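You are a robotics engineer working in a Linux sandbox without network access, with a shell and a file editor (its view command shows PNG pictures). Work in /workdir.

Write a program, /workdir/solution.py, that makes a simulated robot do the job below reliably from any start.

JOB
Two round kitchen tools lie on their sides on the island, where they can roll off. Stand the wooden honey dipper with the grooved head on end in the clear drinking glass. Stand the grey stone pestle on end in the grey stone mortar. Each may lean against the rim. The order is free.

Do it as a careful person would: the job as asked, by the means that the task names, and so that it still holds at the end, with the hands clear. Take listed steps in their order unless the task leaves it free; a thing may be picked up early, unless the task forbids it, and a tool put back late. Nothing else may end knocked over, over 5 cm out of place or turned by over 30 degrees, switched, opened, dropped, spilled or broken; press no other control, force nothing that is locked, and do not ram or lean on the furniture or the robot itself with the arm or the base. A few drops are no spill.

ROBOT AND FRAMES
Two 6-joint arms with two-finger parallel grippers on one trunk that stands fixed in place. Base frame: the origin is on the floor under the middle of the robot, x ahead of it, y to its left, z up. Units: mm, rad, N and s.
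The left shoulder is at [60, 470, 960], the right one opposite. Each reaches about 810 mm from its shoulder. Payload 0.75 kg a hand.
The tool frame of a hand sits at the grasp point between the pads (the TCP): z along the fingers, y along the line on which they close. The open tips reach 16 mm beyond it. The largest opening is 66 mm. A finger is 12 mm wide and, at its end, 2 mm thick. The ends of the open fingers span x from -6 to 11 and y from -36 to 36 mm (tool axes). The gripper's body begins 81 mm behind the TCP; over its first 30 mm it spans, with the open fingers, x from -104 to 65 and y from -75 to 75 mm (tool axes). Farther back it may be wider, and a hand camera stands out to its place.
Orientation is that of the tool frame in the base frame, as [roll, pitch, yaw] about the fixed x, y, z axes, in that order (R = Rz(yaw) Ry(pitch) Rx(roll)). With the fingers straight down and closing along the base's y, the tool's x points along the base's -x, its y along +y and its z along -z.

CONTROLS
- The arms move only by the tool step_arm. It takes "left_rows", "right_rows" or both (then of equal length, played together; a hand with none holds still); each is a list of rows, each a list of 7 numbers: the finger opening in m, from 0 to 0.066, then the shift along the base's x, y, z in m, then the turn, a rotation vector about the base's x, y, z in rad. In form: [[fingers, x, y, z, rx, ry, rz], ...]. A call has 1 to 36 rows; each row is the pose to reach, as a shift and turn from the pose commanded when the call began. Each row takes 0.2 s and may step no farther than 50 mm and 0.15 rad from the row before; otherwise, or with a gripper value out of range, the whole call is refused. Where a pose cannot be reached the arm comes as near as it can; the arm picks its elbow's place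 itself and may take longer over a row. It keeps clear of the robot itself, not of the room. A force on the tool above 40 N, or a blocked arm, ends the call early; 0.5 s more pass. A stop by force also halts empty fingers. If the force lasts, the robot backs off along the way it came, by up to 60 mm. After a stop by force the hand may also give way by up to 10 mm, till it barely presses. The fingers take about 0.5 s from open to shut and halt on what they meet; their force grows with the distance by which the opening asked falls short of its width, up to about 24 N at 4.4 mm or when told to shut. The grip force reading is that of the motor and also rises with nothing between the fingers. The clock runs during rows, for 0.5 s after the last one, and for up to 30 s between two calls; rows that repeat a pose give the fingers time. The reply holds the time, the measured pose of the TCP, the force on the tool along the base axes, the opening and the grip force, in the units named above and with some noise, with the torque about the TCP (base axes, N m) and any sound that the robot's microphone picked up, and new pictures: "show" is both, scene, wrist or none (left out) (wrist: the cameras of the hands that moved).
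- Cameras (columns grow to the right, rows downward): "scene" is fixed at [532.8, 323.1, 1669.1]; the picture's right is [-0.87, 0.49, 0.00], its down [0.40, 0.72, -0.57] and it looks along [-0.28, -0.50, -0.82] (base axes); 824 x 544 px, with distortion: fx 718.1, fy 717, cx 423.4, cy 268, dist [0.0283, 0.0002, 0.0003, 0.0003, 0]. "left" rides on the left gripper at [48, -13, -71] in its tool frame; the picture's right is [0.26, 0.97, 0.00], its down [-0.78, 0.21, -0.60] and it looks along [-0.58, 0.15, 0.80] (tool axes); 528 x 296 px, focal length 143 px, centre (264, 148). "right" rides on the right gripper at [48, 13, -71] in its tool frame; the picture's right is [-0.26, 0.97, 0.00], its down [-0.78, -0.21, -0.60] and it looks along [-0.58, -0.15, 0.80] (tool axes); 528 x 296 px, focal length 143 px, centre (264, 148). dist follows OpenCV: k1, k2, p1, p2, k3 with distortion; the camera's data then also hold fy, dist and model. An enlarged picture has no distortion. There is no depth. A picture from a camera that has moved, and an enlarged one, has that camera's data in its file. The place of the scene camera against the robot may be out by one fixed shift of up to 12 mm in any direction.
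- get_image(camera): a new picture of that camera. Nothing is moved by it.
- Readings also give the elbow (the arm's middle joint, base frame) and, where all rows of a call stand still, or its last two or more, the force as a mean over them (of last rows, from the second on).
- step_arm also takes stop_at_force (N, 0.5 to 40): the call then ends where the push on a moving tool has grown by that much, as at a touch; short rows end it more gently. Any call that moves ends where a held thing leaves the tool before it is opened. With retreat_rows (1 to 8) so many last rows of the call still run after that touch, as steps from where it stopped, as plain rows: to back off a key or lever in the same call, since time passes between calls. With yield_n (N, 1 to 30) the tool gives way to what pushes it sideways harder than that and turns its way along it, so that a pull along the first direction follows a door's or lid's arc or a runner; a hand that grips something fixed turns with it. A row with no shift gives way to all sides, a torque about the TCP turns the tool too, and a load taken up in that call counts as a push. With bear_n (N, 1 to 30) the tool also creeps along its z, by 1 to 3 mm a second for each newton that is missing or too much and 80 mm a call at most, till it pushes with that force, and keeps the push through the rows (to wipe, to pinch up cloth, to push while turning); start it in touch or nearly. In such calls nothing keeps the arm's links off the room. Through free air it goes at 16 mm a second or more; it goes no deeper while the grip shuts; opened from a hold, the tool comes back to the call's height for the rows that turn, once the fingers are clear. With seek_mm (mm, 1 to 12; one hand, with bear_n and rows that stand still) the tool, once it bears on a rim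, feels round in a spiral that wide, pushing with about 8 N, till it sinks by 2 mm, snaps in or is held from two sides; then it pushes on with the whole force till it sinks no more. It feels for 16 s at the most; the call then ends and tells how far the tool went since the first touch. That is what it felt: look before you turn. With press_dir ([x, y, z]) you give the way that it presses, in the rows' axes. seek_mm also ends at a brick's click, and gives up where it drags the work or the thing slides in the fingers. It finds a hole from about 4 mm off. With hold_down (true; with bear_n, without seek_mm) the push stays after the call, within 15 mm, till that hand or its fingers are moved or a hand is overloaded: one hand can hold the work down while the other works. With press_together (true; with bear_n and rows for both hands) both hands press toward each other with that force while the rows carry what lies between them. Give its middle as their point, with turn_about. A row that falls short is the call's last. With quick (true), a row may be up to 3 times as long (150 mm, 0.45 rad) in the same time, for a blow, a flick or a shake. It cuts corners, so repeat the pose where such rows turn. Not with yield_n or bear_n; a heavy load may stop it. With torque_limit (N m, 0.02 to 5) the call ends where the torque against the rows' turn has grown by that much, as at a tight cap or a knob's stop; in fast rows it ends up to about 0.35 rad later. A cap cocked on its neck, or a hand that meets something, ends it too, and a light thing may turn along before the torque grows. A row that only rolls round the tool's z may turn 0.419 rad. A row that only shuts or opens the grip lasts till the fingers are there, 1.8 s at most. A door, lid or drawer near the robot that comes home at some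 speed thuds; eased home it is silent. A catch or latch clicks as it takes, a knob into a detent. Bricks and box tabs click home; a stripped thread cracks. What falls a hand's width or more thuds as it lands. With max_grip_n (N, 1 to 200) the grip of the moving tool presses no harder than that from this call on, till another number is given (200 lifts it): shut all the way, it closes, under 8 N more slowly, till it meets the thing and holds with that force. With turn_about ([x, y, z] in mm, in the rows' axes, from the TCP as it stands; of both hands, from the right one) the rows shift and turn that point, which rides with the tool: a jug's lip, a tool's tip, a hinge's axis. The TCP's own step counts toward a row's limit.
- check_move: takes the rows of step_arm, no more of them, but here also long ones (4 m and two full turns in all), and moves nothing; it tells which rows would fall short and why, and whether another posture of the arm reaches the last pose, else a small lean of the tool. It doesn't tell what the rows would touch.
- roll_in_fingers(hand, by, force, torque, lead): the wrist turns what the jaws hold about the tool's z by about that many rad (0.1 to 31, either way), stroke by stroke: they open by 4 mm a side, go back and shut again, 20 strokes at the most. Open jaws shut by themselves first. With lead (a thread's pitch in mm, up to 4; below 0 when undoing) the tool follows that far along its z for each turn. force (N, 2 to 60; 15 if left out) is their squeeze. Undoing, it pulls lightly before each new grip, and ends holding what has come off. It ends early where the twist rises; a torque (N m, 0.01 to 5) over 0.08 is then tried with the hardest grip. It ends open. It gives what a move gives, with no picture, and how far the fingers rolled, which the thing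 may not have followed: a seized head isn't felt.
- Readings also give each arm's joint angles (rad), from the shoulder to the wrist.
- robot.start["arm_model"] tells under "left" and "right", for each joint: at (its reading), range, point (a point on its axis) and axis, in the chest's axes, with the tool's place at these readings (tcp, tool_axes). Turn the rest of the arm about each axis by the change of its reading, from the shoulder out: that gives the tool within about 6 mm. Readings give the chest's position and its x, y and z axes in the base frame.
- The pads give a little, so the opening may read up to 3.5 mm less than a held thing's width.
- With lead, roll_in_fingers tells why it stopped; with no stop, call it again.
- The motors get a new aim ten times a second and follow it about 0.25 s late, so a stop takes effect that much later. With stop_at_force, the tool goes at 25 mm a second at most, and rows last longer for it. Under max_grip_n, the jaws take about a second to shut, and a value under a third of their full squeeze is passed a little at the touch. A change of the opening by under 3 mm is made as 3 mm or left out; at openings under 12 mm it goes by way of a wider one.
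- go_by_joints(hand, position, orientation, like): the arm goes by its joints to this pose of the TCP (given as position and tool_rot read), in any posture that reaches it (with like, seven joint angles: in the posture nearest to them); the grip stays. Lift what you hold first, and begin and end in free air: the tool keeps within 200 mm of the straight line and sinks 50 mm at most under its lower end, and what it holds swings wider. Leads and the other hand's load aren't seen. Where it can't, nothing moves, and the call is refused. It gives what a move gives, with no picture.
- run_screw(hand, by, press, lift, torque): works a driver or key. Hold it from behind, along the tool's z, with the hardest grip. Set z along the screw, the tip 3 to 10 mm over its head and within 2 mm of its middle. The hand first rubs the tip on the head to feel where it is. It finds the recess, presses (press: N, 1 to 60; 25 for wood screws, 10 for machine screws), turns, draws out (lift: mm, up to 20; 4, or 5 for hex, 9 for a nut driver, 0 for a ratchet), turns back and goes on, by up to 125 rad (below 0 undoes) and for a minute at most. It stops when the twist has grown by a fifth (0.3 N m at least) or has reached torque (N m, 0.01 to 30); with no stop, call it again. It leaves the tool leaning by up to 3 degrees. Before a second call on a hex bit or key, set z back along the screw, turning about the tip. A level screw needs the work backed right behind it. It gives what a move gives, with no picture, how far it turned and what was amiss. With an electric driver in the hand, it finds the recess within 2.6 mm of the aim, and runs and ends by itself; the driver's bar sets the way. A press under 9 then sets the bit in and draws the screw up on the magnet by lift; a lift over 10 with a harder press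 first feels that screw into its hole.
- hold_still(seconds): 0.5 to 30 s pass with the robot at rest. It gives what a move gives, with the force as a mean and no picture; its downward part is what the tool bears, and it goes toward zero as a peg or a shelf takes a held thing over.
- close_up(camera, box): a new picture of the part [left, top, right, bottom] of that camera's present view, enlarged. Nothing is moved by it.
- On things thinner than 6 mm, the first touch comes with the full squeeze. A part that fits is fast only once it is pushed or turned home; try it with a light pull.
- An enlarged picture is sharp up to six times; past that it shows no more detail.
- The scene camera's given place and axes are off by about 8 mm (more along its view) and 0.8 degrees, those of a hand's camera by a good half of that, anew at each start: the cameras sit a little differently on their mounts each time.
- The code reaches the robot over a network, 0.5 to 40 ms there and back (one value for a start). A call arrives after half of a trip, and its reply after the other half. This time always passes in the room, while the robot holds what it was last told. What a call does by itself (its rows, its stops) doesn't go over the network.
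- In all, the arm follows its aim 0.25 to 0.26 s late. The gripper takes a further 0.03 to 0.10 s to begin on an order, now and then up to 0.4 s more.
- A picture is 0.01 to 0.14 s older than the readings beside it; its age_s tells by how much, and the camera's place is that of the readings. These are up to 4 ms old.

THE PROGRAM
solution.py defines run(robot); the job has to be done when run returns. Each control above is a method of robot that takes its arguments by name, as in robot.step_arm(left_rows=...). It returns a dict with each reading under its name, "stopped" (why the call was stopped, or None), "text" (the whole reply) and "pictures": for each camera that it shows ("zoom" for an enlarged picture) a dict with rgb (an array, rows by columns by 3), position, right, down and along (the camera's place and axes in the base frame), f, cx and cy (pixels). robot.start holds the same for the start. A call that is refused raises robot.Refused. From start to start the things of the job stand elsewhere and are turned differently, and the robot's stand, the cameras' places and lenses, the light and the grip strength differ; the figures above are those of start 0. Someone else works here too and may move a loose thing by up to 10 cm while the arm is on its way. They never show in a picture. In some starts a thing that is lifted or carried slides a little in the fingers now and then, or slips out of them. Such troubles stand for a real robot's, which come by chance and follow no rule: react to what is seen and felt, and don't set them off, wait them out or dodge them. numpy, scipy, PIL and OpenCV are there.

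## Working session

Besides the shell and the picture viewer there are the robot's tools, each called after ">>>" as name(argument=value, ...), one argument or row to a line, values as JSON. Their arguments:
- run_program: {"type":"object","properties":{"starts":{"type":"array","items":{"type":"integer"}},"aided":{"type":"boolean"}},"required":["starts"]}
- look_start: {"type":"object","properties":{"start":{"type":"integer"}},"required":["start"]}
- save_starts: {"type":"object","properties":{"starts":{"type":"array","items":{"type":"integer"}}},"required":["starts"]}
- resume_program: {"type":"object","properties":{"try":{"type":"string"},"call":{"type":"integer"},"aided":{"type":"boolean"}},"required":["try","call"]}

Start 0 reads:
time_s: 0.0
left_position: [281.4, 69.6, 1110.0]
left_tool_rot: [3.131, -0.007, 3.14]
left_force: [0.4, -0.2, 0.8]
left_torque: [0.03, 0.05, 0.01]
left_opening: 65.9
left_grip_force: 0.1
left_joint angles: [1.065, 0.422, 0.0, 0.808, 0.002, 1.923, 1.065]
left_elbow: [145.9, 314.9, 1209.0]
right_position: [279.7, -218.0, 1163.0]
right_tool_rot: [-3.133, -0.007, -3.14]
right_force: [0.0, 0.1, 0.8]
right_torque: [0.01, -0.06, 0.02]
right_opening: 65.9
right_grip_force: 0.1
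right_joint angles: [0.853, -0.017, 0.0, 1.243, 0.0, 1.927, 0.852]
right_elbow: [95.9, -429.1, 1261.1]
chest position: [-0.0, -0.1, 960.2]
chest axes: [[1.0, 0.0, 0.0], [0.0, 1.0, 0.0], [0.0, 0.0, 1.0]]
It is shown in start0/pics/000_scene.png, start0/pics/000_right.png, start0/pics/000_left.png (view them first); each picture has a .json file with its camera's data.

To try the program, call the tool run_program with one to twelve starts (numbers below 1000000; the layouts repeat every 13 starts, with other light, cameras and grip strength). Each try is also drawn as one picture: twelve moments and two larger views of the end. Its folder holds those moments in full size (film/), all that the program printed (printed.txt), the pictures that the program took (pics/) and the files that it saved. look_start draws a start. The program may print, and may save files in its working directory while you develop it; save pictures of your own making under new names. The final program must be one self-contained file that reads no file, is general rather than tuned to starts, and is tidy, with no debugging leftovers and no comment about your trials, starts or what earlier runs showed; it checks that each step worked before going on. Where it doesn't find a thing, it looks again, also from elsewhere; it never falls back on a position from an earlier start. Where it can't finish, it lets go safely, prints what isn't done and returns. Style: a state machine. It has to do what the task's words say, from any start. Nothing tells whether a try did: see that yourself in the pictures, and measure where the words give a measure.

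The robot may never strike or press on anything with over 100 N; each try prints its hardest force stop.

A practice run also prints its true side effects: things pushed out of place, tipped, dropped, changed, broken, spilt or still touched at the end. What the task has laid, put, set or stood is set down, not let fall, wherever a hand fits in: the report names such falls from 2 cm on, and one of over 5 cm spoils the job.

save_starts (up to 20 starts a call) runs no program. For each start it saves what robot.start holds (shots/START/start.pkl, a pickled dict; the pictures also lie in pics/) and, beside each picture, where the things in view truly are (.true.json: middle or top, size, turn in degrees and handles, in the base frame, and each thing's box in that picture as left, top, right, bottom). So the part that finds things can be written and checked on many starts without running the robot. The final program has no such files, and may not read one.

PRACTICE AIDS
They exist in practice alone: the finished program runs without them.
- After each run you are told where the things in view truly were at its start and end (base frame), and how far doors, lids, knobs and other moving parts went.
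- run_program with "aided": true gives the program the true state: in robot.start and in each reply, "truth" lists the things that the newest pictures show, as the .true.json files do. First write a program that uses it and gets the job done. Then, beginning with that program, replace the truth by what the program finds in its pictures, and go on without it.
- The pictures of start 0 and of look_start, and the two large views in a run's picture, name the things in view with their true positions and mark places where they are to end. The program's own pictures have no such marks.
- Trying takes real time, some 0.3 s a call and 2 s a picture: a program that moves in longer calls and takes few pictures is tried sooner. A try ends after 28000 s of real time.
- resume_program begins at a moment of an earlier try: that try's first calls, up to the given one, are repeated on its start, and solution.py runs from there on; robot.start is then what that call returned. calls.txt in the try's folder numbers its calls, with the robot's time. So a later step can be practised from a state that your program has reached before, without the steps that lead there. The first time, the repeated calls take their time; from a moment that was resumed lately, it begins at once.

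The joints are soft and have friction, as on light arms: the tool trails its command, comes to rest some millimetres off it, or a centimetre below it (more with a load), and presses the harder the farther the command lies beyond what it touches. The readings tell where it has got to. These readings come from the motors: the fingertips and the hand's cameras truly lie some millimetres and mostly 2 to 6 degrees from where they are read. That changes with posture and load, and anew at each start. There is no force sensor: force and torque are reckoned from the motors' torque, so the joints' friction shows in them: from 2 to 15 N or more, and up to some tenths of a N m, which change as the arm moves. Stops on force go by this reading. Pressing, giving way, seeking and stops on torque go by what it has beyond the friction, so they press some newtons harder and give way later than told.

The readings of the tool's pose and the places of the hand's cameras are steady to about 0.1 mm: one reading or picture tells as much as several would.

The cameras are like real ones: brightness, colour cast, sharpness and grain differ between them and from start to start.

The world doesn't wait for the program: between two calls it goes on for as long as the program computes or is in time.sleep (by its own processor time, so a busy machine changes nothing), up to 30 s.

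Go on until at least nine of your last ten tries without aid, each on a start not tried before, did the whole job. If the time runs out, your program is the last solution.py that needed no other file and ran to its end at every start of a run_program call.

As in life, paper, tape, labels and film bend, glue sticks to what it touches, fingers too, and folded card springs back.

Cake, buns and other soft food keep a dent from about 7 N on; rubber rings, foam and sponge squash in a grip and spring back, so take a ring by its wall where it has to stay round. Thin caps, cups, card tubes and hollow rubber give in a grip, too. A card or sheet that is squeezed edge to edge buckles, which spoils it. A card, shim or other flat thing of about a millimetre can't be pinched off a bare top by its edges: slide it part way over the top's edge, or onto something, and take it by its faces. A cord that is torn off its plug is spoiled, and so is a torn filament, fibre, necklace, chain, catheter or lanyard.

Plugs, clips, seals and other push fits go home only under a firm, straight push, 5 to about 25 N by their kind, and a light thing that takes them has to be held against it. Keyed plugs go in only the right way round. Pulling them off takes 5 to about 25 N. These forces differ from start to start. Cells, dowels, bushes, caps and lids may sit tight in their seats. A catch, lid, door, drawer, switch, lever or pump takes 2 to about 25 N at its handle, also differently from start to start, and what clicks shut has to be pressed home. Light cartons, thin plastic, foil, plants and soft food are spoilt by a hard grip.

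```bash
cd /workdir; ls -laR . | head -50; cat start0/pics/*.json; nproc; free -g; python3 -V; pip list 2>/dev/null
```

```text
.:
total 16
drwxr-xr-x  4 agent agent 4096 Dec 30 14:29 .
drwxr-xr-x 22 root  root  4096 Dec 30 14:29 ..
drwxr-xr-x  2 agent agent 4096 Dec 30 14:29 pics
drwxr-xr-x  3 agent agent 4096 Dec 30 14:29 start0

./pics:
total 8
drwxr-xr-x 2 agent agent 4096 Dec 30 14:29 .
drwxr-xr-x 4 agent agent 4096 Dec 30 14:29 ..

./start0:
total 12
drwxr-xr-x 3 agent agent 4096 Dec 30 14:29 .
drwxr-xr-x 4 agent agent 4096 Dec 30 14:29 ..
drwxr-xr-x 2 agent agent 4096 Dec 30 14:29 pics

./start0/pics:
total 1036
drwxr-xr-x 2 agent agent   4096 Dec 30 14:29 .
drwxr-xr-x 3 agent agent   4096 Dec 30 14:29 ..
-rw-r--r-- 1 agent agent    194 Jan  1  1970 000_left.json
-rw-r--r-- 1 agent agent 204589 Jan  1  1970 000_left.png
-rw-r--r-- 1 agent agent    197 Jan  1  1970 000_right.json
-rw-r--r-- 1 agent agent 201881 Jan  1  1970 000_right.png
-rw-r--r-- 1 agent agent    272 Jan  1  1970 000_scene.json
-rw-r--r-- 1 agent agent 629619 Jan  1  1970 000_scene.png
{"position": [234.5, 56.0, 1180.7], "right": [-0.2552, 0.9669, 0.009], "down": [0.7792, 0.2002, 0.5941], "along": [0.5725, 0.1586, -0.8044], "f": 143.3, "cx": 264.0, "cy": 148.0, "age_s": 0.017}{"position": [232.5, -204.5, 1234.6], "right": [0.2548, 0.9669, -0.0105], "down": [0.779, -0.1988, 0.5945], "along": [0.5728, -0.1596, -0.804], "f": 143.3, "cx": 264.0, "cy": 148.0, "age_s": 0.033}{"position": [532.8, 323.1, 1669.1], "right": [-0.8737, 0.4865, 0.0], "down": [0.3992, 0.7169, -0.5715], "along": [-0.278, -0.4994, -0.8206], "f": 718.1, "cx": 423.4, "cy": 268.0, "fy": 717.0, "dist": [0.0283, 0.0002, 0.0003, 0.0003, 0], "model": "radial", "age_s": 0.069}2
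               total        used        free      shared  buff/cache   available
Mem:               3           0           3           0           0           3
Swap:              0           0           0
Python 3.13.15
```

View /workdir/start0/pics/000_scene.png

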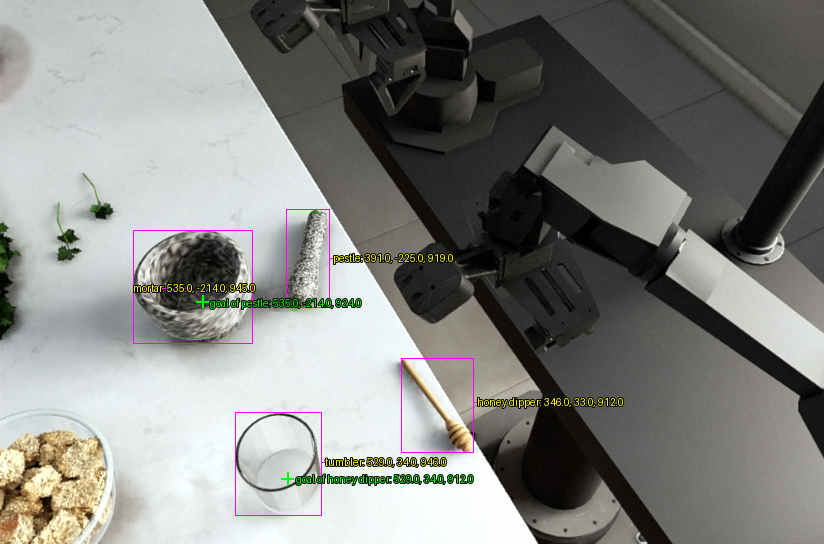

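View /workdir/start0/pics/000_right.png

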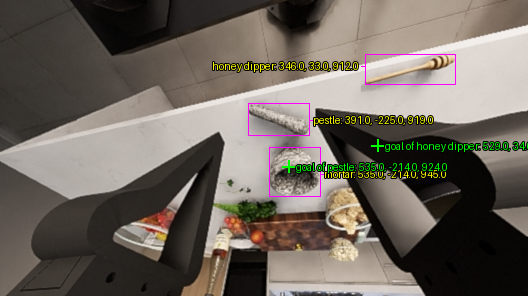

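View /workdir/start0/pics/000_left.png

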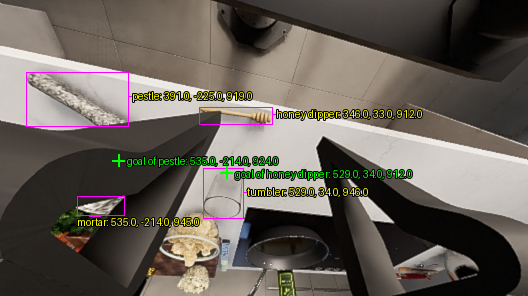

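>>> save_starts(
  starts=[0,1,2,3,4,5,6,7,8,9,10,11,12,13,14,15,16,17,18,19],
)

```text
shots/0: start.pkl, pics/000_scene.true.json, pics/000_right.true.json, pics/000_left.true.json
shots/1: start.pkl, pics/000_scene.true.json, pics/000_right.true.json, pics/000_left.true.json
shots/2: start.pkl, pics/000_scene.true.json, pics/000_right.true.json, pics/000_left.true.json
shots/3: start.pkl, pics/000_scene.true.json, pics/000_right.true.json, pics/000_left.true.json
shots/4: start.pkl, pics/000_scene.true.json, pics/000_right.true.json, pics/000_left.true.json
shots/5: start.pkl, pics/000_scene.true.json, pics/000_right.true.json, pics/000_left.true.json
shots/6: start.pkl, pics/000_scene.true.json, pics/000_right.true.json, pics/000_left.true.json
shots/7: start.pkl, pics/000_scene.true.json, pics/000_right.true.json, pics/000_left.true.json
shots/8: start.pkl, pics/000_scene.true.json, pics/000_right.true.json, pics/000_left.true.json
shots/9: start.pkl, pics/000_scene.true.json, pics/000_right.true.json, pics/000_left.true.json
shots/10: start.pkl, pics/000_scene.true.json, pics/000_right.true.json, pics/000_left.true.json
shots/11: start.pkl, pics/000_scene.true.json, pics/000_right.true.json, pics/000_left.true.json
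shots/12: start.pkl, pics/000_scene.true.json, pics/000_right.true.json, pics/000_left.true.json
shots/13: start.pkl, pics/000_scene.true.json, pics/000_right.true.json, pics/000_left.true.json
shots/14: start.pkl, pics/000_scene.true.json, pics/000_right.true.json, pics/000_left.true.json
shots/15: start.pkl, pics/000_scene.true.json, pics/000_right.true.json, pics/000_left.true.json
shots/16: start.pkl, pics/000_scene.true.json, pics/000_right.true.json, pics/000_left.true.json
shots/17: start.pkl, pics/000_scene.true.json, pics/000_right.true.json, pics/000_left.true.json
shots/18: start.pkl, pics/000_scene.true.json, pics/000_right.true.json, pics/000_left.true.json
shots/19: start.pkl, pics/000_scene.true.json, pics/000_right.true.json, pics/000_left.true.json
```

```bash
cd /workdir; ls -la shots/0 shots/0/pics; cat shots/0/pics/000_scene.true.json; echo; cat shots/0/pics/000_left.true.json; python3 -c "
import pickle,numpy as np
d=pickle.load(open('shots/0/start.pkl','rb'))
for k,v in d.items():
    if k=='pictures':
        for c,p in v.items(): print(c,{a:(b if a!='rgb' else b.shape) for a,b in p.items()})
    else: print(k,repr(v))
"; python3 -c "
import numpy,scipy,cv2,PIL;print(numpy.__version__,scipy.__version__,cv2.__version__,PIL.__version__)
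import importlib
for m in ['matplotlib','sklearn','torch','skimage','numba','mujoco']:
    try: importlib.import_module(m);print(m,'yes')
    except Exception as e: print(m,'no')
"; which gcc g++
```

```text
shots/0:
total 2248
drwxr-xr-x  3 agent agent    4096 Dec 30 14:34 .
drwxr-xr-x 22 agent agent    4096 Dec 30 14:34 ..
drwxr-xr-x  2 agent agent    4096 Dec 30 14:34 pics
-rw-r--r--  1 agent agent 2287209 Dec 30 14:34 start.pkl

shots/0/pics:
total 1056
drwxr-xr-x 2 agent agent   4096 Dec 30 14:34 .
drwxr-xr-x 3 agent agent   4096 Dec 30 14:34 ..
-rw-r--r-- 1 agent agent    194 Jan  1  1970 000_left.json
-rw-r--r-- 1 agent agent 200047 Jan  1  1970 000_left.png
-rw-r--r-- 1 agent agent    903 Jan  1  1970 000_left.true.json
-rw-r--r-- 1 agent agent    197 Jan  1  1970 000_right.json
-rw-r--r-- 1 agent agent 200517 Jan  1  1970 000_right.png
-rw-r--r-- 1 agent agent    875 Jan  1  1970 000_right.true.json
-rw-r--r-- 1 agent agent    272 Jan  1  1970 000_scene.json
-rw-r--r-- 1 agent agent 646321 Jan  1  1970 000_scene.png
-rw-r--r-- 1 agent agent    906 Jan  1  1970 000_scene.true.json
{"time_s": 0.0, "things": [{"name": "honey dipper", "centre": [346.0, 33.0, 912.0], "size": [140.0, 24.0, 24.0], "yaw": 94.0, "tilt": 0, "foot_top_z": [900.0, 924.0], "box": [401, 358, 473, 452]}, {"name": "tumbler", "top": [529.0, 34.0, 912.0], "size": [49.0, 49.0], "yaw": -7.0}, {"name": "pestle", "centre": [391.0, -225.0, 919.0], "size": [151.0, 39.0, 39.0], "yaw": 57.0, "tilt": 0, "foot_top_z": [900.0, 939.0], "handles": [[374.0, -250.0, 916.0]], "box": [286, 209, 329, 307]}, {"name": "mortar", "top": [535.0, -214.0, 924.0], "size": [56.0, 56.0], "yaw": -172.0}, {"name": "tumbler", "centre": [529.0, 34.0, 946.0], "size": [80.0, 78.0, 92.0], "yaw": -7.0, "tilt": 0, "foot_top_z": [900.0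, 992.0], "box": [235, 412, 321, 515]}, {"name": "mortar", "centre": [535.0, -214.0, 945.0], "size": [130.0, 127.0, 90.0], "yaw": -172.0, "tilt": 0, "foot_top_z": [900.0, 990.0], "box": [133, 230, 252, 343]}]}
{"time_s": 0.0, "things": [{"name": "honey dipper", "centre": [346.0, 33.0, 912.0], "size": [140.0, 24.0, 24.0], "yaw": 94.0, "tilt": 0, "foot_top_z": [900.0, 924.0], "box": [199, 107, 272, 124]}, {"name": "tumbler", "top": [529.0, 34.0, 912.0], "size": [49.0, 49.0], "yaw": -7.0}, {"name": "pestle", "centre": [391.0, -225.0, 919.0], "size": [151.0, 39.0, 39.0], "yaw": 57.0, "tilt": 0, "foot_top_z": [900.0, 939.0], "handles": [[374.0, -250.0, 916.0]], "box": [26, 72, 128, 126]}, {"name": "mortar", "top": [535.0, -214.0, 924.0], "size": [56.0, 56.0], "yaw": -172.0}, {"name": "tumbler", "centre": [529.0, 34.0, 946.0], "size": [80.0, 78.0, 92.0], "yaw": -7.0, "tilt": 0, "foot_top_z": [900.0, 992.0], "box": [203, 168, 243, 218]}, {"name": "mortar", "centre": [535.0, -214.0, 945.0], "size": [130.0, 127.0, 90.0], "yaw": -172.0, "tilt": 0, "foot_top_z": [900.0, 990.0], "box": [77, 196, 124, 215]}]}stopped None
text 'time_s: 0.0\nleft_position: [281.4, 69.6, 1110.0]\nleft_tool_rot: [3.131, -0.007, 3.14]\nleft_force: [0.4, -0.2, 0.8]\nleft_torque: [0.03, 0.05, 0.01]\nleft_opening: 65.9\nleft_grip_force: 0.1\nleft_joint angles: [1.065, 0.422, 0.0, 0.808, 0.002, 1.923, 1.065]\nleft_elbow: [145.9, 314.9, 1209.0]\nright_position: [279.7, -218.0, 1163.0]\nright_tool_rot: [-3.133, -0.007, -3.14]\nright_force: [0.0, 0.1, 0.8]\nright_torque: [0.01, -0.06, 0.02]\nright_opening: 65.9\nright_grip_force: 0.1\nright_joint angles: [0.853, -0.017, 0.0, 1.243, 0.0, 1.927, 0.852]\nright_elbow: [95.9, -429.1, 1261.1]\nchest position: [-0.0, -0.1, 960.2]\nchest axes: [[1.0, 0.0, 0.0], [0.0, 1.0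, 0.0], [0.0, 0.0, 1.0]]'
time_s 0.0
left_position [281.4, 69.6, 1110.0]
left_tool_rot [3.131, -0.007, 3.14]
left_force [0.4, -0.2, 0.8]
left_torque [0.03, 0.05, 0.01]
left_opening 65.9
left_grip_force 0.1
left_joint angles [1.065, 0.422, 0.0, 0.808, 0.002, 1.923, 1.065]
left_elbow [145.9, 314.9, 1209.0]
right_position [279.7, -218.0, 1163.0]
right_tool_rot [-3.133, -0.007, -3.14]
right_force [0.0, 0.1, 0.8]
right_torque [0.01, -0.06, 0.02]
right_opening 65.9
right_grip_force 0.1
right_joint angles [0.853, -0.017, 0.0, 1.243, 0.0, 1.927, 0.852]
right_elbow [95.9, -429.1, 1261.1]
chest position [-0.0, -0.1, 960.2]
chest axes [[1.0, 0.0, 0.0], [0.0, 1.0, 0.0], [0.0, 0.0, 1.0]]
scene {'position': array([ 532.8,  323.1, 1669.1]), 'right': array([-0.8737,  0.4865,  0.    ]), 'down': array([ 0.3992,  0.7169, -0.5715]), 'along': array([-0.278 , -0.4994, -0.8206]), 'f': 718.1, 'cx': 423.4, 'cy': 268.0, 'fy': 717.0, 'dist': array([0.0283, 0.0002, 0.0003, 0.0003, 0.    ]), 'model': 'radial', 'age_s': 0.069, 'rgb': (544, 824, 3)}
right {'position': array([ 232.5, -204.5, 1234.6]), 'right': array([ 0.2548,  0.9669, -0.0105]), 'down': array([ 0.779 , -0.1988,  0.5945]), 'along': array([ 0.5728, -0.1596, -0.804 ]), 'f': 143.3, 'cx': 264.0, 'cy': 148.0, 'age_s': 0.033, 'rgb': (296, 528, 3)}
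left {'position': array([ 234.5,   56. , 1180.7]), 'right': array([-0.2552,  0.9669,  0.009 ]), 'down': array([0.7792, 0.2002, 0.5941]), 'along': array([ 0.5725,  0.1586, -0.8044]), 'f': 143.3, 'cx': 264.0, 'cy': 148.0, 'age_s': 0.017, 'rgb': (296, 528, 3)}
arm_model {'left': {'at': [1.06483, 0.4222, 0.0, 0.80739, 0.00209, 1.92405, 1.06378], 'range': [[-3.05433, 3.05433], [-1.81514, 1.22173], [0.0, 0.0], [0.03491, 3.10669], [-3.05433, 3.05433], [-1.8326, 2.19911], [-3.05433, 3.05433]], 'point': [[60.0, 470.0, -48.1], [60.0, 470.0, 0.0], [60.0, 470.0, 0.0], [145.9, 314.9, 249.2], [237.3, 150.1, 316.1], [282.9, 67.6, 349.6], [282.1, 68.7, 244.9]], 'axis': [[0.0, 0.0, -1.0], [0.8747, 0.4847, 0.0], [0.0, 0.0, 0.0], [0.8747, 0.4847, 0.0], [-0.4567, 0.8243, -0.3345], [0.875, 0.484, -0.002], [0.0076, -0.0096, 0.9999]], 'slides': [False, False, False, False, False, False, False], 'tcp': [281.5, 69.6, 149.9], 'tool_axes': [[-1.0, 0.0009, 0.0068], [0.001, 1.0, 0.0096], [-0.0068, 0.0096, -0.9999]]}, 'right': {'at': [0.85399, -0.01798, 0.0, 1.24267, 0.00035, 1.92772, 0.85224], 'range': [[-3.05433, 3.05433], [-1.81514, 1.22173], [0.0, 0.0], [0.03491, 3.10669], [-3.05433, 3.05433], [-1.8326, 2.19911], [-3.05433, 3.05433]], 'point': [[60.0, -470.0, -48.1], [60.0, -470.0, 0.0], [60.0, -470.0, 0.0], [95.6, -429.2, 301.0], [219.2, -287.3, 368.9], [281.0, -216.4, 402.8], [280.2, -217.3, 298.0]], 'axis': [[0.0, 0.0, 1.0], [-0.7539, 0.657, 0.0], [0.0, 0.0, 0.0], [-0.7539, 0.657, 0.0], [0.618, 0.7092, 0.3392], [-0.754, 0.6569, 0.0003], [-0.0073, -0.008, -0.9999]], 'slides': [False, False, False, False, False, False, False], 'tcp': [279.6, -218.0, 203.1], 'tool_axes': [[-1.0, -0.0011, 0.0065], [-0.0011, 1.0, -0.008], [-0.0065, -0.008, -0.9999]]}}
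2.3.5 1.16.1 4.12.0 12.3.0
matplotlib no
sklearn no
torch no
skimage no
numba no
mujoco yeswhich: no gcc in (/usr/local/sbin:/usr/local/bin:/usr/sbin:/usr/bin:/sbin:/bin)
which: no g++ in (/usr/local/sbin:/usr/local/bin:/usr/sbin:/usr/bin:/sbin:/bin)
```

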